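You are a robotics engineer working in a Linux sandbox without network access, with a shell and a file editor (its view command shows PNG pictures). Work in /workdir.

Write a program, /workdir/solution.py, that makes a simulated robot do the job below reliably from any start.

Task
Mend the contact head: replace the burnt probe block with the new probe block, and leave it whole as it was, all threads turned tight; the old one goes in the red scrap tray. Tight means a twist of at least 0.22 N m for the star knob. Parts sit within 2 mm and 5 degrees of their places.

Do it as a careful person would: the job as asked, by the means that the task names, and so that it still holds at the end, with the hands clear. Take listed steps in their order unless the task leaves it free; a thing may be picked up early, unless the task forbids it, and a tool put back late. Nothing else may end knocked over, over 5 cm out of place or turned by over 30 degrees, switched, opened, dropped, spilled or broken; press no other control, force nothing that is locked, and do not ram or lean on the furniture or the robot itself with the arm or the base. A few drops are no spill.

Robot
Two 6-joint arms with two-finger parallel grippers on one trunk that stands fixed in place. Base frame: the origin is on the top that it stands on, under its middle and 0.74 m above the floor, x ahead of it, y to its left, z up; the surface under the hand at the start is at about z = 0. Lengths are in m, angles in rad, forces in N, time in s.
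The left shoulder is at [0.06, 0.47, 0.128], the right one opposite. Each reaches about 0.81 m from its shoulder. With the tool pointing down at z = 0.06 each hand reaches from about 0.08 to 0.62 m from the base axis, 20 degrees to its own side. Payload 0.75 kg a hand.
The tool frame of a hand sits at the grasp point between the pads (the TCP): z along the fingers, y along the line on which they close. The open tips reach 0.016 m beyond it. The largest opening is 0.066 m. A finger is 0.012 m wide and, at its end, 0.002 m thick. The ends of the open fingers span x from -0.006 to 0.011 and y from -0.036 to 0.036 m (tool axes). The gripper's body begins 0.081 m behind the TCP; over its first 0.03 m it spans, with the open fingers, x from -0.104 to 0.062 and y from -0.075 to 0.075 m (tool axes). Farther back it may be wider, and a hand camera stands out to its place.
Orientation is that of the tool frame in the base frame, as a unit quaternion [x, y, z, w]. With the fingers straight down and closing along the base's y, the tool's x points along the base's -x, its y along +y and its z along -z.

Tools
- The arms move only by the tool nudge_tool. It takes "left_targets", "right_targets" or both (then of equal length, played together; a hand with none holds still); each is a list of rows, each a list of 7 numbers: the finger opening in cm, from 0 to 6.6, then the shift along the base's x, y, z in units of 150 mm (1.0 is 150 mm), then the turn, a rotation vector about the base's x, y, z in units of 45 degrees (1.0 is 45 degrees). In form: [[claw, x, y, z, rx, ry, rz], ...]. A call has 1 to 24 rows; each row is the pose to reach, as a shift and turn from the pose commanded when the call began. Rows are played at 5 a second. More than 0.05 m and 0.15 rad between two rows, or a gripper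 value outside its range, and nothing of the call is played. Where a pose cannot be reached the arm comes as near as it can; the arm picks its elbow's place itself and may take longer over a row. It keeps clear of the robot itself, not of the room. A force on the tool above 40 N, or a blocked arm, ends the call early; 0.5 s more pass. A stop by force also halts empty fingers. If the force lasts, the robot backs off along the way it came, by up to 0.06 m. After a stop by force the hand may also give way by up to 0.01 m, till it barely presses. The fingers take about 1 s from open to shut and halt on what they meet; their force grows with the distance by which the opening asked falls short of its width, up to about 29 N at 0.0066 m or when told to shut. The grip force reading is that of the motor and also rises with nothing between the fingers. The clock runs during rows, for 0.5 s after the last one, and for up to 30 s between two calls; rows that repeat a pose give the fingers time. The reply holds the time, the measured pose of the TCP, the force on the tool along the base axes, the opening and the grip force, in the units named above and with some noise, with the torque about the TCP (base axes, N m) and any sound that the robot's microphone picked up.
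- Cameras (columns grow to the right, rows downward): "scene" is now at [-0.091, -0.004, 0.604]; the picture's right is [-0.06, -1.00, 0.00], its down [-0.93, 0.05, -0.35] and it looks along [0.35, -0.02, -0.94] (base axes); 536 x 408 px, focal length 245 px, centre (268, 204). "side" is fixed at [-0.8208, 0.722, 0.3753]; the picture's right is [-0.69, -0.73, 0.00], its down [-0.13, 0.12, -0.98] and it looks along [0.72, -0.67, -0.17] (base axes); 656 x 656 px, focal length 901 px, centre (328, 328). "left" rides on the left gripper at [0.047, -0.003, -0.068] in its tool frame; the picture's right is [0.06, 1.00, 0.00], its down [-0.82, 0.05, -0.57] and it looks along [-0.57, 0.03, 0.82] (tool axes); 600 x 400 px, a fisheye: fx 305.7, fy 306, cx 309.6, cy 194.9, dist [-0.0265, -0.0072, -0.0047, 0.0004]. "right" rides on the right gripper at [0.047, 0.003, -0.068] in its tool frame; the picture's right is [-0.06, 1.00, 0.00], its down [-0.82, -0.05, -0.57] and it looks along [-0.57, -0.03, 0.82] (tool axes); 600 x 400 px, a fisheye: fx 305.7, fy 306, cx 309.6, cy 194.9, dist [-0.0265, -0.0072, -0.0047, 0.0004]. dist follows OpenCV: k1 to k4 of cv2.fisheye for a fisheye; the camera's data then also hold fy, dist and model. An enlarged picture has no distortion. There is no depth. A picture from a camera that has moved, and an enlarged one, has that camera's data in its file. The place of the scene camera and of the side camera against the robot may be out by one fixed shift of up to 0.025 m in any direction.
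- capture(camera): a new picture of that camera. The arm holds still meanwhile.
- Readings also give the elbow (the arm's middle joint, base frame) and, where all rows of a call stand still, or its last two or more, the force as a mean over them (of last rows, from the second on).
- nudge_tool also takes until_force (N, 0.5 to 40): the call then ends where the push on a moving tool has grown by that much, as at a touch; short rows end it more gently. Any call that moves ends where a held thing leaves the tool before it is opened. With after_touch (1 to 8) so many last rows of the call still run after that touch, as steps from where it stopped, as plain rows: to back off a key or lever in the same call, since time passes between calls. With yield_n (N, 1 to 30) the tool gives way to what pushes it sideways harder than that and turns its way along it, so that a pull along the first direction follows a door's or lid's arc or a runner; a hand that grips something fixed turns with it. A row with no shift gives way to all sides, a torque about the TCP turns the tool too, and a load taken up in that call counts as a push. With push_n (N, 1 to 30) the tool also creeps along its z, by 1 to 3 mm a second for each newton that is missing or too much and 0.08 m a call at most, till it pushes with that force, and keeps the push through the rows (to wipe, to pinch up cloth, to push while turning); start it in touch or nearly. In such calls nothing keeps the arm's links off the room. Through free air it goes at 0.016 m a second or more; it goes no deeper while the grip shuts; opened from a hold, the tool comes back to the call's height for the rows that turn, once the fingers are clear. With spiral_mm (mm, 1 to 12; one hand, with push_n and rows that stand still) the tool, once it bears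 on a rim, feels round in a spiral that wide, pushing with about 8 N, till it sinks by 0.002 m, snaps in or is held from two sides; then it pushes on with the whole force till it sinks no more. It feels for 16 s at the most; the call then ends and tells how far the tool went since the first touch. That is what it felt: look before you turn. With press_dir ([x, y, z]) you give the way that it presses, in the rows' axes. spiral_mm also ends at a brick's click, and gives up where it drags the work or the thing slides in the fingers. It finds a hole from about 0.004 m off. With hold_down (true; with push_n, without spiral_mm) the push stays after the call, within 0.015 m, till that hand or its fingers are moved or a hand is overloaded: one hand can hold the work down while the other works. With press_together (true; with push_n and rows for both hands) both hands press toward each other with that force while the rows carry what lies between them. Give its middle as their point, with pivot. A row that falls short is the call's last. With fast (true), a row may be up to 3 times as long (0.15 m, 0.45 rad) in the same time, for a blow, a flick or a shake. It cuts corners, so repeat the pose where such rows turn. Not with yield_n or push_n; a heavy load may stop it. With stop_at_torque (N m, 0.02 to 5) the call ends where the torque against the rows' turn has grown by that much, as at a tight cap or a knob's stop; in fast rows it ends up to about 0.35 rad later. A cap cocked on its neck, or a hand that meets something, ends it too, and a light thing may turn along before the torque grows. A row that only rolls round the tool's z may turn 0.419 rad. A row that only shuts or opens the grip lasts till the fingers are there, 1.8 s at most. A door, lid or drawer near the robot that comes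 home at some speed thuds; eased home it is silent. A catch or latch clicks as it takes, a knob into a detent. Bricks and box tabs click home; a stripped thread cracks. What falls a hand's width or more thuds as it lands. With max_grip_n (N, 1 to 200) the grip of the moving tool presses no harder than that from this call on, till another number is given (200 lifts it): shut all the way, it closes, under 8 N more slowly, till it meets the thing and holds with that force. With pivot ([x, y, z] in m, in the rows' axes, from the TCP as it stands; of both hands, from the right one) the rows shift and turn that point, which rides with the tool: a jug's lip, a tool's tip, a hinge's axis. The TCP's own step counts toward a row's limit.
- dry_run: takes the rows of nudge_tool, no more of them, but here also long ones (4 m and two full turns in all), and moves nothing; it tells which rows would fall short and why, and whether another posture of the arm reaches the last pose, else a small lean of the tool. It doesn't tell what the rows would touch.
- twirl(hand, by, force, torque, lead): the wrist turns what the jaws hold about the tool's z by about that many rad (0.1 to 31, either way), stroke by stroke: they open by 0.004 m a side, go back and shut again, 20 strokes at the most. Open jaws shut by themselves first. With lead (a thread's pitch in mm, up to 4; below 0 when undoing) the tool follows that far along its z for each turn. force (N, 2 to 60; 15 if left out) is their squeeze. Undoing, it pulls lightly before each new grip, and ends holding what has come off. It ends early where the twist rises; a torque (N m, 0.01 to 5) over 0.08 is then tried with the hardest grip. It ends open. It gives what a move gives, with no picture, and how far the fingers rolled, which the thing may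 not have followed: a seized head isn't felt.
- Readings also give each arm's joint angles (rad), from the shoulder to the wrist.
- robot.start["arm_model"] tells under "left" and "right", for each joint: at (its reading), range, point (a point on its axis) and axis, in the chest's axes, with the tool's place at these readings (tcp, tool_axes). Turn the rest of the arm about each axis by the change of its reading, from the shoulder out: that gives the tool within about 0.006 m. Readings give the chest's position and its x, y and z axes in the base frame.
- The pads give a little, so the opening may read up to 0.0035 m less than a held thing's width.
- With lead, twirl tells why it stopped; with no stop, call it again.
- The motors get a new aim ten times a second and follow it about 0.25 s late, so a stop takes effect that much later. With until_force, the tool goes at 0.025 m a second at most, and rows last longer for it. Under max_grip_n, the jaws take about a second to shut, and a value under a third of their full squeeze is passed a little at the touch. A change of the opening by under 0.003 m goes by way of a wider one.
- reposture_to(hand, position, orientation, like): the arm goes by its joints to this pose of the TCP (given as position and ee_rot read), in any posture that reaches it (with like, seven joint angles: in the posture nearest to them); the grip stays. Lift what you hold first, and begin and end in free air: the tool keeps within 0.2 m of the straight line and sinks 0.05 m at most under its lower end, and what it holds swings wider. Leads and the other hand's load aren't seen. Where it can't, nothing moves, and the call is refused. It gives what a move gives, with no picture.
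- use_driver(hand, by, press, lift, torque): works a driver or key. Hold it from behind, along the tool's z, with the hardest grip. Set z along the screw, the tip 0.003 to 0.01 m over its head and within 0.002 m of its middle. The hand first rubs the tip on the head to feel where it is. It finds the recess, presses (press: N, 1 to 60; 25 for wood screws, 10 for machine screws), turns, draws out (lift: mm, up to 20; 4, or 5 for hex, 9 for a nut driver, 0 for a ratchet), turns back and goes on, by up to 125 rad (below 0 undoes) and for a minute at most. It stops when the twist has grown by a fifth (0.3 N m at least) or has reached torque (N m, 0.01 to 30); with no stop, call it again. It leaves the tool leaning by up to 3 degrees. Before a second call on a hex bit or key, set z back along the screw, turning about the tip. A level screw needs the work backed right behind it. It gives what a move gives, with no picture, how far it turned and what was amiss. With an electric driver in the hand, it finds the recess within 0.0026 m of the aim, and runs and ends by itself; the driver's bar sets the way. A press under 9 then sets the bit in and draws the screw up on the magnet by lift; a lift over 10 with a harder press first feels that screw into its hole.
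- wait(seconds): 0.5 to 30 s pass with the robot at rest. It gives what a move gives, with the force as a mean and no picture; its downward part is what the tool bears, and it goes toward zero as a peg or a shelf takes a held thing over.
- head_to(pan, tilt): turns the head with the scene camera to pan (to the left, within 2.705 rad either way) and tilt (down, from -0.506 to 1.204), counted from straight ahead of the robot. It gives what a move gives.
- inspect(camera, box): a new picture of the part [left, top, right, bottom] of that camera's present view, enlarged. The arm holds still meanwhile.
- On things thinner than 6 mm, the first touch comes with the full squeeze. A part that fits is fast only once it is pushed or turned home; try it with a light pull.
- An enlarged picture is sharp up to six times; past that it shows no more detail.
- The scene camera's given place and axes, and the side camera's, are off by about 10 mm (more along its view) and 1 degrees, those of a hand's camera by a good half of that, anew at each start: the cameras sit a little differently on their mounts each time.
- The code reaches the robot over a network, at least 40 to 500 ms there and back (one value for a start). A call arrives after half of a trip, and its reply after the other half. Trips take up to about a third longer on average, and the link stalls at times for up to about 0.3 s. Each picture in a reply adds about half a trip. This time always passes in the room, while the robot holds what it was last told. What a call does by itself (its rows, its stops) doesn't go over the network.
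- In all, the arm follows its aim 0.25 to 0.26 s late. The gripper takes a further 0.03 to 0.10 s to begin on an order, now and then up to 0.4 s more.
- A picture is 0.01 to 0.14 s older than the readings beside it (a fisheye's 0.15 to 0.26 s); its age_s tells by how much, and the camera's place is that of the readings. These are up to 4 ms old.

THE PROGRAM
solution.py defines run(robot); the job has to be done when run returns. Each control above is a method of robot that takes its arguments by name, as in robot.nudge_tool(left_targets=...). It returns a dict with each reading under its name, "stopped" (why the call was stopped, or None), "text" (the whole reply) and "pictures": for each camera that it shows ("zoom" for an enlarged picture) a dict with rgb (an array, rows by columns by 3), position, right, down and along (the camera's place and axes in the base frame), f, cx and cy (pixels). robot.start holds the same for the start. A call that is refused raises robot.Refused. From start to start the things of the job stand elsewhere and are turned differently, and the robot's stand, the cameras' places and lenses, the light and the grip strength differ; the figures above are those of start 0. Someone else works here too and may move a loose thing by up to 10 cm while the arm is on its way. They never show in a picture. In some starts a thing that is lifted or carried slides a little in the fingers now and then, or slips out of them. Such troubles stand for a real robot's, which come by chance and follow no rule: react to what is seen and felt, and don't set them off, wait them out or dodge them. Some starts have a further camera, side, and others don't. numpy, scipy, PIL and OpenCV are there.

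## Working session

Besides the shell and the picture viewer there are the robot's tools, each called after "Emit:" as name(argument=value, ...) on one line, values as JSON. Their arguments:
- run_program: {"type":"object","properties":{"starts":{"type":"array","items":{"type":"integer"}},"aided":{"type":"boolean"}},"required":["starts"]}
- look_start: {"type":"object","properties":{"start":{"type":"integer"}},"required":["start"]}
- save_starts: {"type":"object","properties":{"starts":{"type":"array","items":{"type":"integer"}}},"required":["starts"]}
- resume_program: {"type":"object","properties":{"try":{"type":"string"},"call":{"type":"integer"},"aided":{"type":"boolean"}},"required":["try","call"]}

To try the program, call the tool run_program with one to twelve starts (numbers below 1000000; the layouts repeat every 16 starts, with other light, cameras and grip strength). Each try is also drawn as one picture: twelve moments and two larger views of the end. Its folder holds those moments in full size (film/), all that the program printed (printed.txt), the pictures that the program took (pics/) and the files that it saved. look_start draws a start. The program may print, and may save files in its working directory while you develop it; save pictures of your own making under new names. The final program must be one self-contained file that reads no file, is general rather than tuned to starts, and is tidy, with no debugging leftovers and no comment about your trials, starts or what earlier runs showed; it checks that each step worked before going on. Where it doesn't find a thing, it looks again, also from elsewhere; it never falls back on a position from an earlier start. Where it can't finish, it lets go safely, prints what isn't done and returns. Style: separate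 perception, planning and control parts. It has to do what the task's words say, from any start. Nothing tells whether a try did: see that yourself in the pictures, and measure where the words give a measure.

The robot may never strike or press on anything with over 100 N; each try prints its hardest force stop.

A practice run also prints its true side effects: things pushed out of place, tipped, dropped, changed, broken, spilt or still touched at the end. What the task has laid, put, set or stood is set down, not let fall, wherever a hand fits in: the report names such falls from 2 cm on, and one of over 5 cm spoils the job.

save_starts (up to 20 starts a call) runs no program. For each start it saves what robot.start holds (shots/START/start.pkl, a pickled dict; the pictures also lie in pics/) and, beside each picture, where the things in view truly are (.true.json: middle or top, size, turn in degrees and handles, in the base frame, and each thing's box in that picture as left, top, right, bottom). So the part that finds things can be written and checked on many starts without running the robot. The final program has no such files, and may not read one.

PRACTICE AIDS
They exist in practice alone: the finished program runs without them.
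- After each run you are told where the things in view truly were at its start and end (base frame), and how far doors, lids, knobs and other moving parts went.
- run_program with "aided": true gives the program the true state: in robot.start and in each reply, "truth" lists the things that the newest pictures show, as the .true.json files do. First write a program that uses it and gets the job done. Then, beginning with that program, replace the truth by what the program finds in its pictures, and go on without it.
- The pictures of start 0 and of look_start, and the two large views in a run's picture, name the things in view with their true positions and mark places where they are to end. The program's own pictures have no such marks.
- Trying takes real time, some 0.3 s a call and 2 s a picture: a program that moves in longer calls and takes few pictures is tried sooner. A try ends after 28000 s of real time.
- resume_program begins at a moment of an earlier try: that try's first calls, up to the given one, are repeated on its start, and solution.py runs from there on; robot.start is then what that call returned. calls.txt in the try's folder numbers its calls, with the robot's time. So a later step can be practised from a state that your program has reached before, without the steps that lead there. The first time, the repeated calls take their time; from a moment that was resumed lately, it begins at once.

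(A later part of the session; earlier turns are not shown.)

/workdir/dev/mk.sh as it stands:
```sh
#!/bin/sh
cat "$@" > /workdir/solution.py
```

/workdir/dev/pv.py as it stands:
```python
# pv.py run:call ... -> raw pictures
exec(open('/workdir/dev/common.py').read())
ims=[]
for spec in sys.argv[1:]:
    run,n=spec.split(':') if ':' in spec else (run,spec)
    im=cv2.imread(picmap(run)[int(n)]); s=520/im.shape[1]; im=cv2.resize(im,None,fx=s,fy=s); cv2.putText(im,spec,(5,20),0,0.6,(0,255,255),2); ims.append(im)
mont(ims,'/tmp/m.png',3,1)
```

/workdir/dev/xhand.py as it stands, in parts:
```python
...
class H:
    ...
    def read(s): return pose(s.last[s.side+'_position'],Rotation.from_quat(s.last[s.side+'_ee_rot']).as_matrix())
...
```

```bash
cd /workdir; cat src/j_hand.py
```

```text
# ======================================================================================
# Control: handling parts by sight
# ======================================================================================

class Hand(Arm):
    """An arm that finds its way, and picks and places parts by what its camera sees."""

    def __init__(self, link, side, world):
        super().__init__(link, side, world)
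        self.tried = []

    def bulk(self):
        """Points on the hand and its load, in the tool's frame."""
        points = gripper_points(max(self.opening, self.tracker.opening))
        if self.load:
            points = np.vstack([points, apply(self.tracker.hold, self.load.surface)])
        return points

    def travel(self, goal):
        routes = route_options(self.world, self.shoulder, self.bulk(), self.tool, goal)
        for stops in islice(routes, 10):
            if self.can_pass(stops):
                for stop in stops:
                    self.settle(stop, 6 * MM)
                return
        raise Trouble(f'no clear way was found for the {self.side} hand')

    def can_reach(self, *stops):
        """A rough test, by a way from above, of whether the arm gets to some poses."""
        above = raised(stops[0], max(0.15 - stops[0][2, 3], 0))
        return self.can_pass([raised(self.tool, max(0.15 - self.tool[2, 3], 0)), above, *stops])

    def rest_pose(self):
        """Out of the other hand's way and of the scene camera's view; a load is kept low."""
        if self.load:
            return tool_down((0.29, self.shoulder[1], 0.09))
        return tool_down((0.24, 0.85 * self.shoulder[1], 0.28))

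    def clear_the_view(self):
        """Goes up and in, and then aside, high enough to pass over things not yet seen."""
        inward = 0.2 * (self.shoulder - self.tool[:3, 3])
        self.go(pose((*inward[:2], max(0.31 - self.tool[2, 3], 0.0))) @ self.tool)
        self.go(raised(self.rest_pose(), 0.03))

    def park(self):
        if norm((self.tool - self.rest_pose())[:3, 3]) > 0.05:
            self.travel(self.rest_pose())

    def back_off(self):
        """Gets clear of whatever the hand was busy with."""
        if not self.load and self.opening == 0:
            self.set_opening(self.tracker.opening + 20 * MM)
        if self.tool[2, 3] < 0.11:
            self.go(raised(self.tool, 4 * MM))
            self.go(raised(self.tool, 20 * MM), pace=10 * MM)

    def look(self):
        picture = self.link.picture(self.side, HAND_VIEW)
        self.tracker.update(picture)
        return picture

    def look_at(self, thing):
        """Gives whether a thing is about where it should be, and corrects its pose.

        If it isn't there, it is looked for in the rest of the picture or else forgotten.
        """
        picture = self.look()
        if self.tracker.sight(picture, thing):
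            return True
        self.world.forget(thing)
        if thing is not TRAY:
            self.tracker.discover(picture, thing, self.world.traces[thing])
        return False

    def make_sure_of(self, thing):
        if not self.look_at(thing):
            raise Trouble(f'the {thing.name} is not where it was')

    def get_bearings(self):
        """Finds how the hand's camera sits and, from above the head, where the hand truly is."""
        tracker = self.tracker
        self.set_opening(FULLY_OPEN)
        for view in views_of_head(self.world, self.shoulder):
            self.travel(view)
            if tracker.mount is None:
                tracker.calibrate(self.link.picture(self.side, FINGER_VIEW))
            if tracker.mount is not None:
                if tracker.sight(self.link.picture(self.side, HAND_VIEW), HEAD):
                    return
        raise Trouble(f'the {self.side} hand did not see the head')

    def search_for(self, part):
        """Looks for a part with the hand's camera, first where there is a trace of it."""
        self.world.forget(part)
        first = self.world.traces.get(part, self.world.seat(BURNT)[:3, 3])
        if not self.load:
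            self.set_opening(FULLY_OPEN)
        for count, spot in enumerate(search_spots(self.shoulder, first)):
            views = views_of_spot(self.world, self.shoulder, spot, 100 * DEG * (count == 1))
            for view in islice(filter(self.can_reach, views), 1):
                self.travel(view)
                if self.tracker.discover(self.look(), part, *[first] * (count < 2)):
                    return True
        return False

    def choose_grasp(self, part):
        """The best grasp in reach, or None. Those that were tried twice in vain come last."""
        def failures(grasp):
            return sum(is_near(place @ grasp.tool, each, 15 * MM, 15 * DEG) for each in self.tried)
        place = self.world.poses[part]
        options = sorted(grasp_options(self.world, self.shoulder, part),
                         key=lambda grasp: failures(grasp) // 2)
        return next((each for each in options[:30] if self.can_reach(*approach(place, each))), None)

    def hover_over(self, part):
        """Chooses a grasp and goes above it; chooses anew if the part lies otherwise."""
        for _ in range(4):
            place, grasp = self.world.poses[part], self.choose_grasp(part)
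            if grasp is None:
                self.world.forget(part)
                raise Trouble(f'no way was found to grip the {part.name}')
            self.set_opening(grasp.opening)
            self.travel(hovering(approach(place, grasp)[0], self.bulk()))
            self.make_sure_of(part)
            seen = self.world.poses[part]
            if is_near(place, seen, 10 * MM, 8 * DEG) and self.can_pass(approach(seen, grasp)[1:]):
                return grasp
        raise Trouble(f'the hand did not get over the {part.name}')

    def pick(self, part):
        poses, grasp = self.world.poses, self.hover_over(part)
        self.tried.append(poses[part] @ grasp.tool)
        self.settle(approach(poses[part], grasp)[1], 2 * MM)
        self.make_sure_of(part)
        goal = poses[part] @ grasp.tool
        self.advance(goal, 7 * MM, 9, goal[:3, 2])
        self.make_sure_of(part)
        goal = poses[part] @ grasp.tool
        if not is_near(self.tool, goal, 6 * MM, 10 * DEG):
            raise Trouble(f'the fingers did not get round the {part.name}')
        self.settle(goal, 1.5 * MM)
        self.shut_on(part, grasp.width)

        seat, height = self.world.seat(part), 20 * MM
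        if norm((poses[part] - seat)[:2, 3]) < 35 * MM:
            height = max(height, seat[2, 3] + part.entry + 10 * MM - self.world.underside(part))
        along_pads = step_between(poses.pop(part) @ grasp.tool, self.tool) * [1, 0, 1, 0, 1, 0]
        hold = inverse(stepped(grasp.tool, along_pads))
        self.tracker.load = part
        self.tracker.hold = nearest_alike(part, hold, inverse(part.usual_grasp))
        if not self.draw_up(height, 14):
            self.release()
            raise Trouble(f'the {part.name} did not come free')
        self.tried.clear()
        self.look()

    def release(self):
        """Lets go of a load that stands on something, and looks at it from a little higher."""
        part = self.load
        self.go(raised(self.tool, 1 * MM))
        self.world.note(part, self.tool @ self.tracker.hold)
        self.tracker.load = None
        self.set_opening(self.held_width + 22 * MM)
        self.withdraw()
        self.look_at(part)

    def set_down(self, place):
        """Lowers the load till it bears on something, about at `place`, and lets go."""
        goal = place @ inverse(self.tracker.hold)
        if not self.advance(raised(goal, 8 * MM), 8 * MM, 12):
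            self.advance(raised(goal, -14 * MM), 2 * MM, 3)
        self.release()

    def carry_over(self, places, height):
        """Carries the load to above the first of the places that the arm reaches."""
        for place in islice(places, 12):
            goal = place @ inverse(self.tracker.hold)
            if self.can_reach(raised(goal, height), goal):
                self.travel(raised(goal, height))
                return place
        raise Trouble(f'no place was found for the {self.load.name}')

    def stand_aside(self, taker=None):
        """Stands the load on a free spot of the bench, as upright as the grasp allows."""
        part, taker = self.load, taker or self
        places = parking_options(self.world, self.shoulder, part, self.tracker.hold, taker.shoulder)
        place = self.carry_over(places, OVER_LOOSE_THINGS)
        spot = apply(place, part.middle)
        if not self.tracker.sees_bare_bench(self.look(), spot, part.radius):
            self.world.taken.append(spot)
            raise Trouble('something is in the way')
        self.set_down(place)

    def set_down_here(self):
        held = self.tool @ self.tracker.hold
        self.set_down(raised(held, -apply(held, self.load.hull)[:, 2].min()))

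    def put_in_tray(self):
        poses = self.world.poses
        tray = poses[TRAY]
        place = self.carry_over(tray_options(self.world, self.tool @ self.tracker.hold), 46 * MM)
        self.make_sure_of(TRAY)
        place = pose((poses[TRAY] - tray)[:3, 3]) @ place
        self.settle(raised(place @ inverse(self.tracker.hold), 42 * MM), 4 * MM)
        self.set_down(place)

    def insert(self, rest):
        """Lowers the load into its seat till it stands `rest` above its final place.

        Gives whether it went in; if not, it is still held.
        """
        part, tracker = self.load, self.tracker
        seat = self.world.seat(part)

        def goal(height, aside=(0, 0)):
            return seat @ pose((*np.multiply(aside, MM), height)) @ inverse(tracker.hold)

        self.travel(goal(max(part.entry + 22 * MM, 0.09 - part.seat[2, 3])))
        self.look()
        for aside in ((0, 0), (0, 0), (0, 1.2), (0, -1.2), (1.2, 0), (-1.2, 0)):
            self.settle(goal(part.entry + 13 * MM), 2 * MM, tries=3, pace=10 * MM)
            self.look()
            for height in (10, 8, 6):
                self.go(goal(part.entry + height * MM, aside))
            self.look()
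            if not (tracker.head_seen and tracker.load_seen and suits_the_seat(part, tracker.hold)):
                return False
            self.advance(goal(rest - 5 * MM, aside), 2 * MM, 8)
            self.look()
            miss = step_between(raised(seat, rest), self.tool @ tracker.hold)
            if norm(miss[:2]) < 3 * MM and miss[2] < 2 * MM and norm(miss[3:5]) < 5 * DEG:
                self.release()
                return True
            self.draw_up(part.entry + 13 * MM - rest - miss[2], 25)
        return False


class KnobTurner:
    """Turns the star knob on its stud, stroke by stroke, and watches its height."""

    STROKE, OPENING = 120 * DEG, 48 * MM
    TIGHT = 0.38  # N m over the running friction: well above the 0.22 N m that are asked for

    def __init__(self, hand):
        self.hand, self.world = hand, hand.world

    def grip_pose(self, back=0.0):
        """The tool over the stud with its pads on two flats, rolled `back` from its view."""
        yaw = 100 * DEG + wrapped(yaw_of(self.world.poses[KNOB]) - 10 * DEG, KNOB.period)
        position = apply(self.world.seat(KNOB), (0, 0, self.world.knob_height() + 26.5 * MM))
        return tool_down(position, yaw - back)

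    def see_height(self):
        self.hand.make_sure_of(KNOB)
        if not self.world.is_knob_on_stud():
            raise Trouble('the star knob is not on the stud')
        return self.world.knob_height()

    def measure(self):
        self.hand.settle(self.grip_pose(), 2 * MM, spin=0.14)
        return self.see_height()

    def reach(self):
        self.hand.set_opening(self.OPENING)
        self.hand.travel(raised(self.grip_pose(), 35 * MM))
        self.see_height()
        self.hand.settle(raised(self.grip_pose(), 18 * MM), 2 * MM)
        return self.measure()

    def grip(self, back=0.0):
        self.hand.settle(self.grip_pose(back), 1.2 * MM, tries=4, spin=0.14)
        self.hand.shut_on(KNOB, KNOB.pinches[0][2])
        return heading(self.hand.tool)

    def let_go(self, gripped_at):
        """Opens, and moves the knob's believed pose along its thread."""
        turned, height = wrapped(heading(self.hand.tool) - gripped_at), self.world.knob_height()
        self.hand.set_opening(self.OPENING)
        rise = np.clip(height + PITCH * turned / (2 * np.pi), 0, THREAD_LENGTH) - height
        self.world.poses[KNOB] = self.world.poses[KNOB] @ upright((0, 0, rise), turned)

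    def stroke(self, direction, **options):
        """One stroke, down the thread for direction 1 and up for -1. Gives the twist."""
        gripped_at = self.grip(0.0 if direction > 0 else self.STROKE)
        self.hand.roll(direction * self.STROKE, **options)
        twist = self.hand.twist()
        self.let_go(gripped_at)
        return twist

    def undo(self):
        """Turns the knob up till it rides loose on the stud's end."""
        height = self.reach()
        for _ in range(14):
            last = height > THREAD_LENGTH - 0.45 * MM
            for _ in range(2 if last else 3):
                self.stroke(-1)
            before, height = height, self.measure()
            if last or (height > THREAD_LENGTH - 1.5 * MM and height < before + 0.4 * MM):
                self.hand.withdraw(25 * MM)
                return
        raise Trouble('the star knob does not come off')

    def run_down(self):
        """Turns the knob down to near its seat. Gives the twist that this takes."""
        height, twists = self.reach(), []
        for count in range(14):
            strokes = min(int((height - 0.3 * MM) / (PITCH * self.STROKE / (2 * np.pi))), 3)
            if strokes < 1:
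                return np.median(twists) if twists else 0.1
            if count > 2 and height > THREAD_LENGTH - 1 * MM:
                self.hand.withdraw(25 * MM)
                self.hand.pick(KNOB)
                raise Trouble('the star knob does not take the thread')
            twists += [self.stroke(1, stop_at_torque=0.4) for _ in range(strokes)]
            height = self.measure()
        raise Trouble('the star knob does not run down its thread')

    def tighten(self):
        """Gives the twist that the knob took, over the friction."""
        friction = self.run_down()
        for _ in range(6):
            gripped_at = self.grip()
            for _ in range(15):
                self.hand.roll(self.STROKE / 15)
                twist = self.hand.twist() - friction
                if twist > self.TIGHT:
                    self.hand.roll(-1.5 * DEG)
                    self.let_go(gripped_at)
                    self.hand.withdraw()
                    return twist
            self.let_go(gripped_at)
            self.measure()
        raise Trouble('the star knob does not get tight')
```

```bash
cd /workdir; dev/mk.sh src/*.py dev/dbg.py dev/drop.py; python3 -c "import ast;ast.parse(open('solution.py').read())"; cat dev/lg.sh; cat dev/res.py
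```

```text
#!/bin/sh
# lg.sh run from to  (call numbers)
awk -v a=$2 -v b=$3 '{m=match($0,/#[0-9]+/); n=m?substr($0,RSTART+1,RLENGTH-1)+0:n; if(n>=a&&n<=b)print}' /workdir/runs/$1/log.txt | sed 's/ sd \[[^]]*\]//; s/  */ /g; s/\[ /[/g; s/ \]/]/g; s/tool \[-\?0\. -\?0\. -\?0\.\] \[-\?0\. -\?0\. -\?0\.\]//' | cut -c1-200
# usage: res.py run call [experiment.py with def experiment(job)] -> solution.py that resumes from that snapshot
import sys,pickle,base64,subprocess
run,n=sys.argv[1],int(sys.argv[2])
S=[s for s in pickle.load(open(f'/workdir/runs/{run}/snaps.pkl','rb')) if s[0]==n][0]
subprocess.run('cd /workdir; dev/mk.sh src/*.py dev/dbg.py '+' '.join(sys.argv[3:]),shell=True)
open('/workdir/solution.py','a').write(f'''
def run(robot):
    import base64
    job=Job(robot); restore(job,base64.b64decode({base64.b64encode(S[2])!r})); DBG['n']={n}; DBG['step']={S[1]}
    {'experiment(job)' if sys.argv[3:] else 'job.do()'}
''')
```

Emit:
run_program(starts=[40,41,42,44,45,46,38,43], aided=true)

```text
start 40: the program ran to its end; ended at 593 s after 404 calls; force stops 0; side effects: none; picture: runs/028_start40/film.png
truly, at the start (base frame, m): new probe block middle [0.103, -0.296, 0.017], turned -143.0 degrees; clamp bar middle [0.18, -0.077, 0.054], turned -90.0 degrees; star knob middle [0.18, -0.074, 0.073], turned -90.0 degrees; burnt probe block middle [0.18, -0.022, 0.051], turned -90.0 degrees; scrap tray top [0.175, 0.2, 0.004], turned -90.0 degrees; leaflet middle [0.475, -0.08, 0.133], turned -83.0 degrees; red scrap tray middle [0.175, 0.2, 0.018], turned -90.0 degrees
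truly, at the end (base frame, m): new probe block middle [0.103, -0.296, 0.017], turned -143.0 degrees; clamp bar middle [0.343, -0.227, 0.006], turned -161.0 degrees; star knob middle [0.345, -0.128, 0.015], turned 116.0 degrees; burnt probe block middle [0.091, 0.133, 0.024], turned 15.0 degrees; scrap tray top [0.177, 0.206, 0.004], turned -92.0 degrees; red scrap tray middle [0.177, 0.206, 0.018], turned -92.0 degrees; leaflet middle [0.475, -0.08, 0.133], turned -83.0 degrees
the star knob slipped out of the fingers
the clamp bar slipped out of the fingers
the burnt probe block slipped out of the fingers
the scrap tray is not where it was
the scrap tray is not where it was
the scrap tray is not where it was
the scrap tray is not where it was
the scrap tray is not where it was
the scrap tray is not where it was
the scrap tray is not where it was
something is in the way
not done: put the burnt probe block in the tray; seat the new probe block; put on the clamp bar; screw on the star knob; check the head

start 41: the program ran to its end; ended at 552 s after 342 calls; force stops 0; side effects: none; picture: runs/028_start41/film.png
truly, at the start (base frame, m): new probe block middle [0.066, -0.182, 0.017], turned 173.0 degrees; clamp bar middle [0.18, -0.077, 0.054], turned -90.0 degrees; star knob middle [0.18, -0.074, 0.073], turned -90.0 degrees; burnt probe block middle [0.18, -0.022, 0.051], turned -90.0 degrees; scrap tray top [0.175, 0.2, 0.004], turned -90.0 degrees; leaflet middle [0.424, -0.177, 0.133], turned -96.0 degrees; red scrap tray middle [0.175, 0.2, 0.018], turned -90.0 degrees
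truly, at the end (base frame, m): new probe block middle [0.066, -0.182, 0.017], turned 173.0 degrees; clamp bar middle [0.231, -0.197, 0.013], turned -174.0 degrees; star knob middle [0.306, -0.395, 0.013], turned 149.0 degrees; burnt probe block middle [0.206, 0.18, 0.037], turned -6.0 degrees; scrap tray top [0.177, 0.2, 0.004], turned -90.0 degrees; leaflet middle [0.424, -0.177, 0.133], turned -96.0 degrees; red scrap tray middle [0.177, 0.2, 0.018], turned -90.0 degrees
the star knob slipped out of the fingers
the clamp bar slipped out of the fingers
the burnt probe block slipped out of the fingers
no way was found to grip the burnt probe block
no way was found to grip the burnt probe block
no way was found to grip the burnt probe block
no way was found to grip the burnt probe block
no way was found to grip the burnt probe block
no way was found to grip the burnt probe block
no way was found to grip the burnt probe block
not done: put the burnt probe block in the tray; seat the new probe block; put on the clamp bar; screw on the star knob; check the head

start 42: the program ran to its end; ended at 1520 s after 1160 calls; force stops 0; side effects: none; picture: runs/028_start42/film.png
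truly, at the start (base frame, m): new probe block middle [0.25, -0.272, 0.017], turned 161.0 degrees; clamp bar middle [0.18, -0.077, 0.054], turned -90.0 degrees; star knob middle [0.18, -0.074, 0.073], turned -90.0 degrees; burnt probe block middle [0.18, -0.022, 0.051], turned -90.0 degrees; scrap tray top [0.175, 0.2, 0.004], turned -90.0 degrees; leaflet middle [0.416, 0.048, 0.133], turned -88.0 degrees; red scrap tray middle [0.175, 0.2, 0.018], turned -90.0 degrees
truly, at the end (base frame, m): new probe block middle [0.18, -0.022, 0.051], turned -90.0 degrees; clamp bar middle [0.18, -0.077, 0.054], turned -90.0 degrees; star knob middle [0.18, -0.074, 0.072], turned -131.0 degrees; burnt probe block middle [0.176, 0.2, 0.021], turned 132.0 degrees; scrap tray top [0.174, 0.201, 0.004], turned -90.0 degrees; red scrap tray middle [0.174, 0.201, 0.018], turned -90.0 degrees; leaflet middle [0.416, 0.048, 0.133], turned -88.0 degrees
the clamp bar slipped out of the fingers
the burnt probe block slipped out of the fingers
the new probe block slipped out of the fingers
the new probe block slipped out of the fingers
the new probe block slipped out of the fingers
the new probe block slipped out of the fingers
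the new probe block slipped out of the fingers
the clamp bar slipped out of the fingers
the star knob slipped out of the fingers
the star knob slipped out of the fingers
the fingers did not get round the star knob
the star knob is not where it was
the star knob is tight at about 0.49 N m
the contact head is mended

start 44: the program ran to its end; ended at 860 s after 450 calls; force stops 0; side effects: none; picture: runs/028_start44/film.png
truly, at the start (base frame, m): new probe block middle [0.092, -0.225, 0.017], turned -25.0 degrees; clamp bar middle [0.18, -0.077, 0.054], turned -90.0 degrees; star knob middle [0.18, -0.074, 0.073], turned -90.0 degrees; burnt probe block middle [0.18, -0.022, 0.051], turned -90.0 degrees; scrap tray top [0.175, 0.2, 0.004], turned -90.0 degrees; leaflet middle [0.487, -0.09, 0.133], turned -84.0 degrees; red scrap tray middle [0.175, 0.2, 0.018], turned -90.0 degrees
truly, at the end (base frame, m): new probe block middle [0.18, -0.022, 0.051], turned -90.0 degrees; clamp bar middle [0.374, -0.093, 0.013], turned -78.0 degrees; star knob middle [0.341, 0.064, 0.015], turned 10.0 degrees; burnt probe block middle [0.162, 0.167, 0.024], turned -173.0 degrees; scrap tray top [0.175, 0.2, 0.004], turned -90.0 degrees; red scrap tray middle [0.175, 0.2, 0.018], turned -90.0 degrees; leaflet middle [0.488, -0.09, 0.133], turned -84.0 degrees
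the star knob slipped out of the fingers
no way was found to grip the clamp bar
the clamp bar slipped out of the fingers
the burnt probe block slipped out of the fingers
no way was found to grip the clamp bar
no way was found to grip the clamp bar
no way was found to grip the clamp bar
no way was found to grip the clamp bar
no way was found to grip the clamp bar
no way was found to grip the clamp bar
no way was found to grip the clamp bar
no way was found to grip the clamp bar
not done: put on the clamp bar; screw on the star knob; check the head

start 45: the program ran to its end; ended at 1023 s after 986 calls; force stops 2, the hardest at 54 N; side effects: none; picture: runs/028_start45/film.png
truly, at the start (base frame, m): new probe block middle [0.173, -0.227, 0.017], turned -75.0 degrees; clamp bar middle [0.13, -0.027, 0.054], turned -90.0 degrees; star knob middle [0.13, -0.024, 0.073], turned -90.0 degrees; burnt probe block middle [0.13, 0.028, 0.051], turned -90.0 degrees; scrap tray top [0.125, 0.25, 0.004], turned -90.0 degrees; leaflet middle [0.359, -0.019, 0.133], turned -97.0 degrees; red scrap tray middle [0.125, 0.25, 0.018], turned -90.0 degrees
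truly, at the end (base frame, m): new probe block middle [0.13, 0.028, 0.051], turned -90.0 degrees; clamp bar middle [0.13, -0.027, 0.054], turned -90.0 degrees; star knob middle [0.13, -0.024, 0.072], turned 111.0 degrees; burnt probe block middle [0.124, 0.249, 0.021], turned -91.0 degrees; scrap tray top [0.125, 0.25, 0.004], turned -90.0 degrees; red scrap tray middle [0.125, 0.25, 0.018], turned -90.0 degrees; leaflet middle [0.359, -0.019, 0.133], turned -97.0 degrees
the new probe block slipped out of the fingers
the clamp bar slipped out of the fingers
the fingers did not shut well on the clamp bar
the star knob slipped out of the fingers
the star knob is tight at about 0.50 N m
the contact head is mended

start 46: the program ran to its end; ended at 848 s after 797 calls; force stops 0; side effects: none; picture: runs/028_start46/film.png
truly, at the start (base frame, m): new probe block middle [0.116, -0.279, 0.017], turned 177.0 degrees; clamp bar middle [0.18, -0.077, 0.054], turned -90.0 degrees; star knob middle [0.18, -0.074, 0.073], turned -90.0 degrees; burnt probe block middle [0.18, -0.022, 0.051], turned -90.0 degrees; scrap tray top [0.175, 0.2, 0.004], turned -90.0 degrees; leaflet middle [0.424, -0.048, 0.133], turned -108.0 degrees; red scrap tray middle [0.175, 0.2, 0.018], turned -90.0 degrees
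truly, at the end (base frame, m): new probe block middle [0.18, -0.022, 0.051], turned -90.0 degrees; clamp bar middle [0.18, -0.077, 0.054], turned -91.0 degrees; star knob middle [0.18, -0.074, 0.072], turned 116.0 degrees; burnt probe block middle [0.176, 0.197, 0.021], turned -89.0 degrees; scrap tray top [0.175, 0.2, 0.004], turned -90.0 degrees; red scrap tray middle [0.175, 0.2, 0.018], turned -90.0 degrees; leaflet middle [0.424, -0.048, 0.133], turned -108.0 degrees
the new probe block slipped out of the fingers
the clamp bar slipped out of the fingers
the fingers did not get round the clamp bar
the star knob slipped out of the fingers
the star knob is tight at about 0.39 N m
the contact head is mended

start 38: the program ran to its end; ended at 765 s after 501 calls; force stops 0; side effects: none; picture: runs/028_start38/film.png
truly, at the start (base frame, m): new probe block middle [0.304, -0.006, 0.017], turned -11.0 degrees; clamp bar middle [0.18, -0.077, 0.054], turned -90.0 degrees; star knob middle [0.18, -0.074, 0.073], turned -90.0 degrees; burnt probe block middle [0.18, -0.022, 0.051], turned -90.0 degrees; scrap tray top [0.175, 0.2, 0.004], turned -90.0 degrees; leaflet middle [0.484, -0.122, 0.133], turned -87.0 degrees; red scrap tray middle [0.175, 0.2, 0.018], turned -90.0 degrees
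truly, at the end (base frame, m): new probe block middle [0.165, -0.239, 0.02], turned -135.0 degrees; clamp bar middle [0.282, -0.151, 0.006], turned 101.0 degrees; star knob middle [0.339, -0.115, 0.013], turned 98.0 degrees; burnt probe block middle [0.154, 0.236, 0.024], turned 110.0 degrees; scrap tray top [0.174, 0.202, 0.004], turned -90.0 degrees; red scrap tray middle [0.174, 0.202, 0.018], turned -90.0 degrees; leaflet middle [0.484, -0.122, 0.133], turned -87.0 degrees
the clamp bar slipped out of the fingers
the burnt probe block slipped out of the fingers
the new probe block is not where it was
the new probe block is not where it was
the new probe block slipped out of the fingers
the new probe block is not where it was
the new probe block is not where it was
the new probe block is not where it was
the new probe block is not where it was
the new probe block is not where it was
not done: seat the new probe block; put on the clamp bar; screw on the star knob; check the head

start 43: the program ran to its end; ended at 846 s after 787 calls; force stops 0; side effects: none; picture: runs/028_start43/film.png
truly, at the start (base frame, m): new probe block middle [0.02, -0.306, 0.017], turned -29.0 degrees; clamp bar middle [0.13, -0.077, 0.054], turned -90.0 degrees; star knob middle [0.13, -0.074, 0.073], turned -90.0 degrees; burnt probe block middle [0.13, -0.022, 0.051], turned -90.0 degrees; scrap tray top [0.125, 0.2, 0.004], turned -90.0 degrees; leaflet middle [0.378, -0.156, 0.133], turned -99.0 degrees
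truly, at the end (base frame, m): new probe block middle [0.13, -0.022, 0.051], turned -90.0 degrees; clamp bar middle [0.13, -0.077, 0.054], turned -90.0 degrees; star knob middle [0.13, -0.074, 0.072], turned 116.0 degrees; burnt probe block middle [0.126, 0.199, 0.021], turned 91.0 degrees; scrap tray top [0.125, 0.2, 0.004], turned -90.0 degrees; leaflet middle [0.378, -0.156, 0.133], turned -99.0 degrees; red scrap tray middle [0.125, 0.2, 0.018], turned -90.0 degrees
the clamp bar slipped out of the fingers
the burnt probe block slipped out of the fingers
the clamp bar slipped out of the fingers
the star knob is not where it was
the star knob is tight at about 0.41 N m
the contact head is mended
```

```bash
cd /workdir; grep -n "DROP\|TROUBLE\|SNAP" runs/028_start40/log.txt | cut -c1-160; dev/lg.sh 028_start40 290 330
```

```text
1:#0 SNAP step 0
13:#17 SNAP step 1
90:#173 DROP star knob at [ 48.7 -11.6 102.4] [ -0.2  -0.3 -28.9]
91:#174 TROUBLE the star knob slipped out of the fingers
92:#175 SNAP step 1
102:#185 SNAP step 2
118:#211 DROP clamp bar at [  22.8 -116.2   99.1] [  0.2   0.3 -32.4]
119:#212 TROUBLE the clamp bar slipped out of the fingers
120:#213 SNAP step 2
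130:#223 SNAP step 3
151:#260 DROP burnt probe block at [  0.6 118.   67.4] [-0.6  0.1 -0.4]
152:#261 TROUBLE the burnt probe block slipped out of the fingers
153:#264 SNAP step 3
176:#307 TROUBLE the scrap tray is not where it was
177:#309 SNAP step 3
187:#319 TROUBLE the scrap tray is not where it was
188:#321 SNAP step 3
198:#331 TROUBLE the scrap tray is not where it was
199:#333 SNAP step 3
209:#343 TROUBLE the scrap tray is not where it was
210:#345 SNAP step 3
220:#355 TROUBLE the scrap tray is not where it was
221:#357 SNAP step 3
231:#367 TROUBLE the scrap tray is not where it was
232:#369 SNAP step 3
242:#379 TROUBLE the scrap tray is not where it was
247:#383 TROUBLE something is in the way
#292 advance=0 [-56.5 157.5 24.8] [-0.4 -0.2 -6.2] F[1.3 -0.9 1.9] w65.8 g0 true [115. 86. 17.] y-95 t139
 #293 sight burnt True 1.00 162 tool [0. 0.1 -0.2] [-0. -0.1 0.] at [-74.2 160.4 30.] [109.1 97.7 35.1] true [115. 86. 17.] y-95 t139
#294 shut_on [-56.9 159.5 22.6] [0.1 -0.1 -6.4] F[1. 0.4 3.4] w38.9 g33 true [114. 87. 17.] y-94 t140
#300 draw_up=1 [-56.9 158.8 42.3] [0.4 -0. -6.5] F[0.3 0.2 -3.5] w38.9 g33 | load [-74.1 108.7 15.7] [109.6 97.5 35.5] true [114. 87. 37.] y-95 t140
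 #301 load True 0.99 146 change [0. -0.4 -0.1] [-0.3 0. -0.3]
#301 >> put_in_tray t=441 real=490
#306 travel [5.6 277.5 74.5] [-0.2 0.2 -6.8] F[1.5 -2.6 -0.1] w38.9 g33 | load [-12. 227.6 47.8] [109. 97.6 34.8] true [176. 205. 69.] y-94 t140
 #307 load True 0.96 142 change [-0. -0. 0.] [-0. 0. 0.]
 #307 sight tray False 1.00 17  at [-0.6 277. -8.3] [0.3 0.6 0.2] true [176. 206. 18.] y-2 t0
#307 TROUBLE the scrap tray is not where it was
#309 SNAP step 3
#309 >> scrap_burnt_block t=450 real=501
#309 >> search scrap tray t=450 real=501
#312 travel [120.7 544.6 91.] [-0.4 0.1 -0.5] F[-1.2 -0.3 -0.1] w38.9 g33 | load [103. 492.9 64.3] [104.1 103.9 37.] true [294. 470. 85.] y-88 t137
 #314 match 0.97 True
 #314 recognise scrap tray 1.00 207 mid [174. 206. 9.] y178 t0 true [176. 206. 18.] y-2 t0
#314 >> put_in_tray t=454 real=509
#318 travel [9.2 284.3 72.4] [-0.1 -0.1 0.] F[-2. 1.8 -0.6] w38.9 g33 | load [-8.5 232.4 45.6] [103.7 104.4 37.7] true [179. 210. 67.] y-88 t139
 #319 load True 0.96 142 change [-0. -0. -0.] [0. 0. 0.]
 #319 sight tray False 1.00 13  at [0.9 282.7 -8.3] [0.9 -0.6 178.1] true [176. 206. 18.] y-2 t0
#319 TROUBLE the scrap tray is not where it was
#321 SNAP step 3
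#321 >> scrap_burnt_block t=464 real=520
#321 >> search scrap tray t=464 real=520
#324 travel [119.1 545.4 89.9] [-0.3 0.1 -1.] F[-1.9 0.3 -0.9] w38.9 g33 | load [101.4 493.8 63.2] [104.5 103.5 36.9] true [292. 471. 84.] y-89 t137
 #326 match 0.97 True
 #326 recognise scrap tray 1.00 207 mid [174. 206. 9.] y178 t0 true [176. 206. 18.] y-2 t0
#326 >> put_in_tray t=469 real=527
#330 travel [8.6 283. 71.7] [-0.2 0. -0.4] F[-1. 2.7 -0.9] w38.9 g32 | load [-9.1 231.2 45.] [104.1 104. 37.4] true [178. 209. 66.] y-89 t139
```

View /workdir/runs/028_start40/film.png

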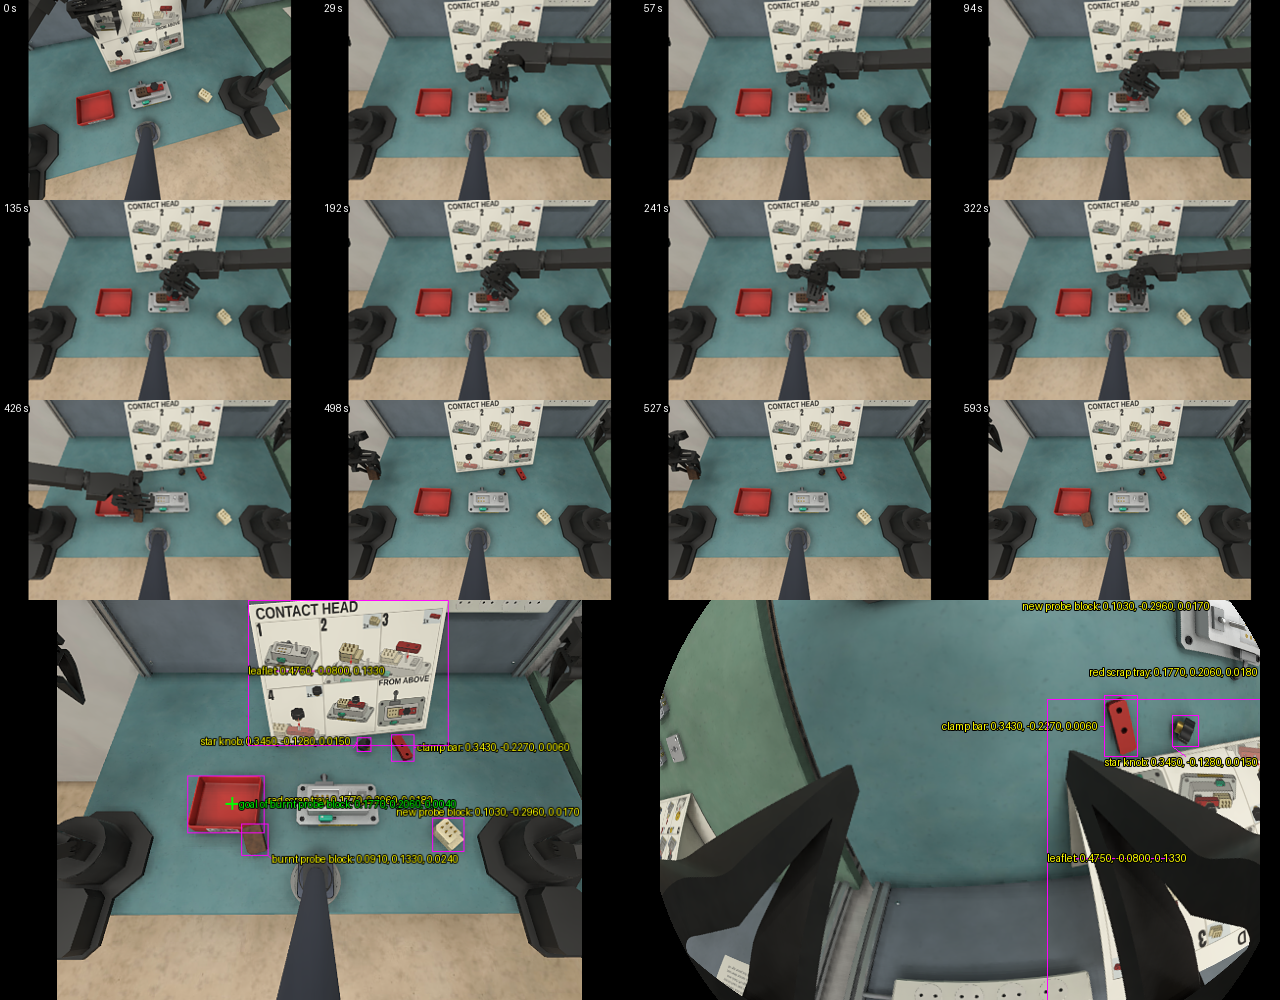

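```bash
cd /workdir; cat dev/ov.py | head -40; python3 dev/pv.py 028_start40:307 028_start40:319; dev/lg.sh 028_start40 378 410
```

```text
exec(open('/workdir/dev/common.py').read())
overlay(sys.argv[1],[int(a) for a in sys.argv[2:]],cols=min(3,len(sys.argv)-2))
#378 travel [8.1 284.1 73.3] [0.2 0. -0.4] F[-0.3 1.9 -0.7] w38.9 g33 | load [-9.7 232.1 46.6] [104.5 104. 37.8] true [178. 210. 68.] y-89 t140
 #379 load True 0.96 141 change [-0. -0. -0.] [0. -0. 0.]
 #379 sight tray False 0.52 13  at [0.9 282.7 -8.3] [0.9 -0.6 178.1] true [176. 206. 18.] y-2 t0
#379 TROUBLE the scrap tray is not where it was
#379 >> clear_away t=533 real=607
#379 >> stand_aside t=533 real=607
#382 travel [10. 204.9 78.3] [-48.4 -19. -128.2] F[-1.4 0.9 -0.4] w38.9 g33 | load [22.9 165.8 38.1] [93.6 -38.6 -33.9] true [196. 132. 73.] y134 t100
 #383 load True 0.68 92 change [-0.1 -0.1 0.1] [0.2 0.5 -0.1]
#383 TROUBLE something is in the way
#385 >> stand_aside t=543 real=619
#389 travel [-72.6 209.9 81.5] [57.4 -0.1 168.5] F[0.6 0.6 0.3] w38.9 g33 | load [-54.1 157.3 42.4] [77.6 -79.8 -63.2] true [110. 133. 76.] y86 t104
 #390 load True 0.78 115 change [0.1 -1.1 0.1] [-1.9 -0.7 0.4]
#390 >> set_down t=548 real=627
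#393 advance=1 [-80.5 208.2 66.1] [56.5 0.9 170.5] F[-1.1 2.6 14.4] w39.3 g33 | load [-61.7 156.1 26.2] [77.2 -78.5 -62.7] true [103. 131. 61.] y90 t112
#393 >> release t=552 real=631
#399 withdraw [-58.6 209. 87.6] [56. 0.6 170.8] F[0.6 0.3 -1.1] w61.0 g0 true [91. 133. 24.] y104 t157
 #400 sight burnt False 0.29 52  at [-62.6 207.8 59.2] [77.1 -78.5 -62.6] true [91. 133. 24.] y104 t157
 #400 match 0.90 False
 #400 recognise burnt probe block 0.44 104 mid [62. 138. 18.] y-164 t12 true [91. 133. 24.] y104 t157
 #400 match 0.95 False
 #400 recognise burnt probe block 0.45 100 mid [48. 134. 10.] y-165 t15 true [91. 133. 24.] y104 t157
#404 travel [68.8 475.1 282.5] [-0.3 -0.2 0.3] F[-1.1 0.1 -0.6] w61.0 g0 true [91. 133. 24.] y104 t157
```

View /tmp/m.png

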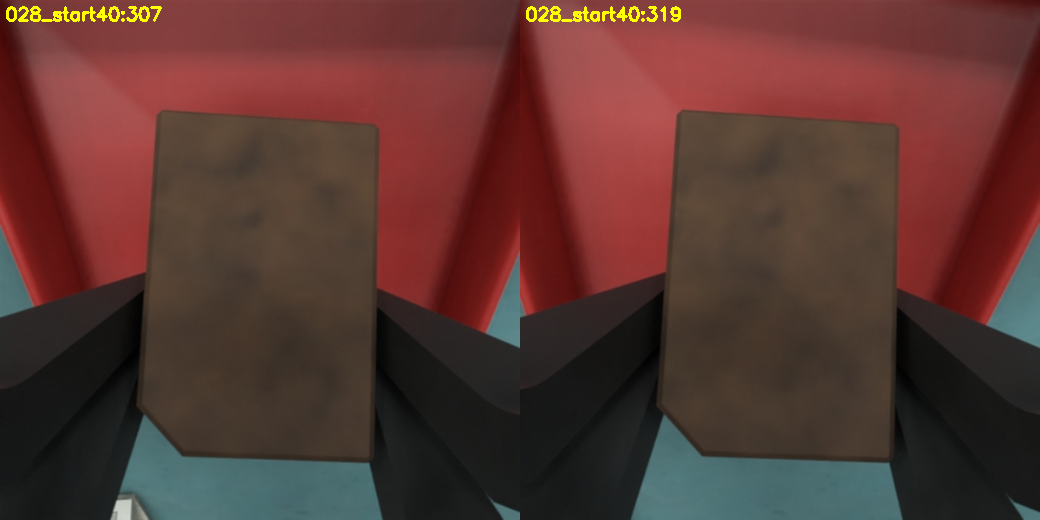

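```bash
cd /workdir; grep -h "sight tray" runs/01[789]*/log.txt runs/02[678]*/log.txt | awk '{print $4,$5,$6}' | sort | uniq -c | sort -k4 -n | awk '{printf "%s/%s/%s ",$2,$3,$4}'; echo; grep -n "DROP\|TROUBLE" runs/028_start41/log.txt | cut -c1-160; dev/lg.sh 028_start41 262 290
```

```text
False/0.46/11 False/0.50/12 False/0.52/13 False/1.00/13 False/1.00/17 False/1.00/19 True/1.00/27 True/0.97/33 True/0.84/47 True/0.84/51 True/0.83/59 True/1.00/59 True/0.80/60 True/0.98/60 True/0.81/61 True/0.85/61 True/1.00/61 True/0.82/64 True/1.00/64 True/1.00/65 True/1.00/66 True/1.00/67 True/1.00/69 True/0.86/70 True/0.95/71 True/1.00/71 True/1.00/72 True/1.00/73 True/0.96/74 True/0.99/74 True/1.00/74 True/0.88/75 True/1.00/75 True/0.76/76 True/1.00/78 True/0.99/79 True/1.00/79 True/1.00/83 True/1.00/84 True/0.98/90 
90:#180 DROP star knob at [ -0.2 -89.4 101.4] [ 0.1 -0.  -4.7]
91:#181 TROUBLE the star knob slipped out of the fingers
122:#221 DROP clamp bar at [ -0.3 -92.1  98.2] [0.1 0.1 0.4]
123:#222 TROUBLE the clamp bar slipped out of the fingers
155:#268 DROP burnt probe block at [ -0.5 253.9  67. ] [0.  0.3 0.1]
156:#269 TROUBLE the burnt probe block slipped out of the fingers
168:#280 TROUBLE no way was found to grip the burnt probe block
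180:#289 TROUBLE no way was found to grip the burnt probe block
192:#299 TROUBLE no way was found to grip the burnt probe block
204:#309 TROUBLE no way was found to grip the burnt probe block
216:#319 TROUBLE no way was found to grip the burnt probe block
228:#329 TROUBLE no way was found to grip the burnt probe block
240:#339 TROUBLE no way was found to grip the burnt probe block
#264 draw_up=1 [-0.9 49. 81.] [-0.1 0.7 -89.8] F[-0.3 -0.5 -2.1] w39.2 g33 | load [-1.1 -0.9 19.7] [0. 0.5 0.2] true [179. -23. 71.] y0 t0
 #265 load True 0.91 166 change [-0.1 -0.4 0.2] [0. -0.1 -0.1]
 #265 sight head True 0.99 289 tool [-0. -0.2 -1.8] [0. -0.1 0.] 
#265 >> put_in_tray t=335 real=402
#268 DROP burnt probe block at [-0.5 253.9 67.] [0. 0.3 0.1]
#269 TROUBLE the burnt probe block slipped out of the fingers
#270 SNAP step 3
#270 >> scrap_burnt_block t=342 real=409
#270 >> search burnt probe block t=342 real=409
#272 travel [61.7 469. 279.1] [0.7 -0.1 -0.4] F[-0.6 0.4 -1.6] w19.9 g0 true [206. 180. 37.] y84 t90
 #274 match 1.00 True
 #274 recognise burnt probe block 0.96 184 mid [209. 181. 32.] y47 t89 true [206. 180. 37.] y84 t90
#274 >> search_for burnt probe block t=346 real=427
#279 travel [1.2 283.8 138.6] [0. -0.1 -44.7] F[-0.6 2. -1.2] w65.5 g0 true [206. 180. 37.] y84 t90
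 #280 match 1.00 True
 #280 recognise burnt probe block 0.57 108 mid [204. 174. 31.] y20 t125 true [206. 180. 37.] y84 t90
#280 >> pick burnt probe block t=363 real=451
#280 TROUBLE no way was found to grip the burnt probe block
#280 SNAP step 3
#280 >> scrap_burnt_block t=363 real=452
#280 >> search burnt probe block t=363 real=452
#282 travel [58.2 467.6 279.2] [0.2 0.8 -0.7] F[-0.1 1.2 -1.9] w65.5 g0 true [206. 180. 37.] y84 t90
 #284 match 1.00 True
 #284 recognise burnt probe block 0.95 183 mid [209. 181. 32.] y47 t89 true [206. 180. 37.] y84 t90
#284 >> search_for burnt probe block t=376 real=477
#288 travel [2.3 286.2 141.6] [-0.3 -0.8 -43.7] F[-0.8 0.5 0.2] w65.5 g0 true [206. 180. 37.] y84 t90
 #289 match 1.00 True
 #289 recognise burnt probe block 0.85 176 mid [203. 178. 34.] y49 t90 true [206. 180. 37.] y84 t90
#289 >> pick burnt probe block t=392 real=501
#289 TROUBLE no way was found to grip the burnt probe block
#289 SNAP step 3
#289 >> scrap_burnt_block t=392 real=501
#289 >> search burnt probe block t=392 real=501
```

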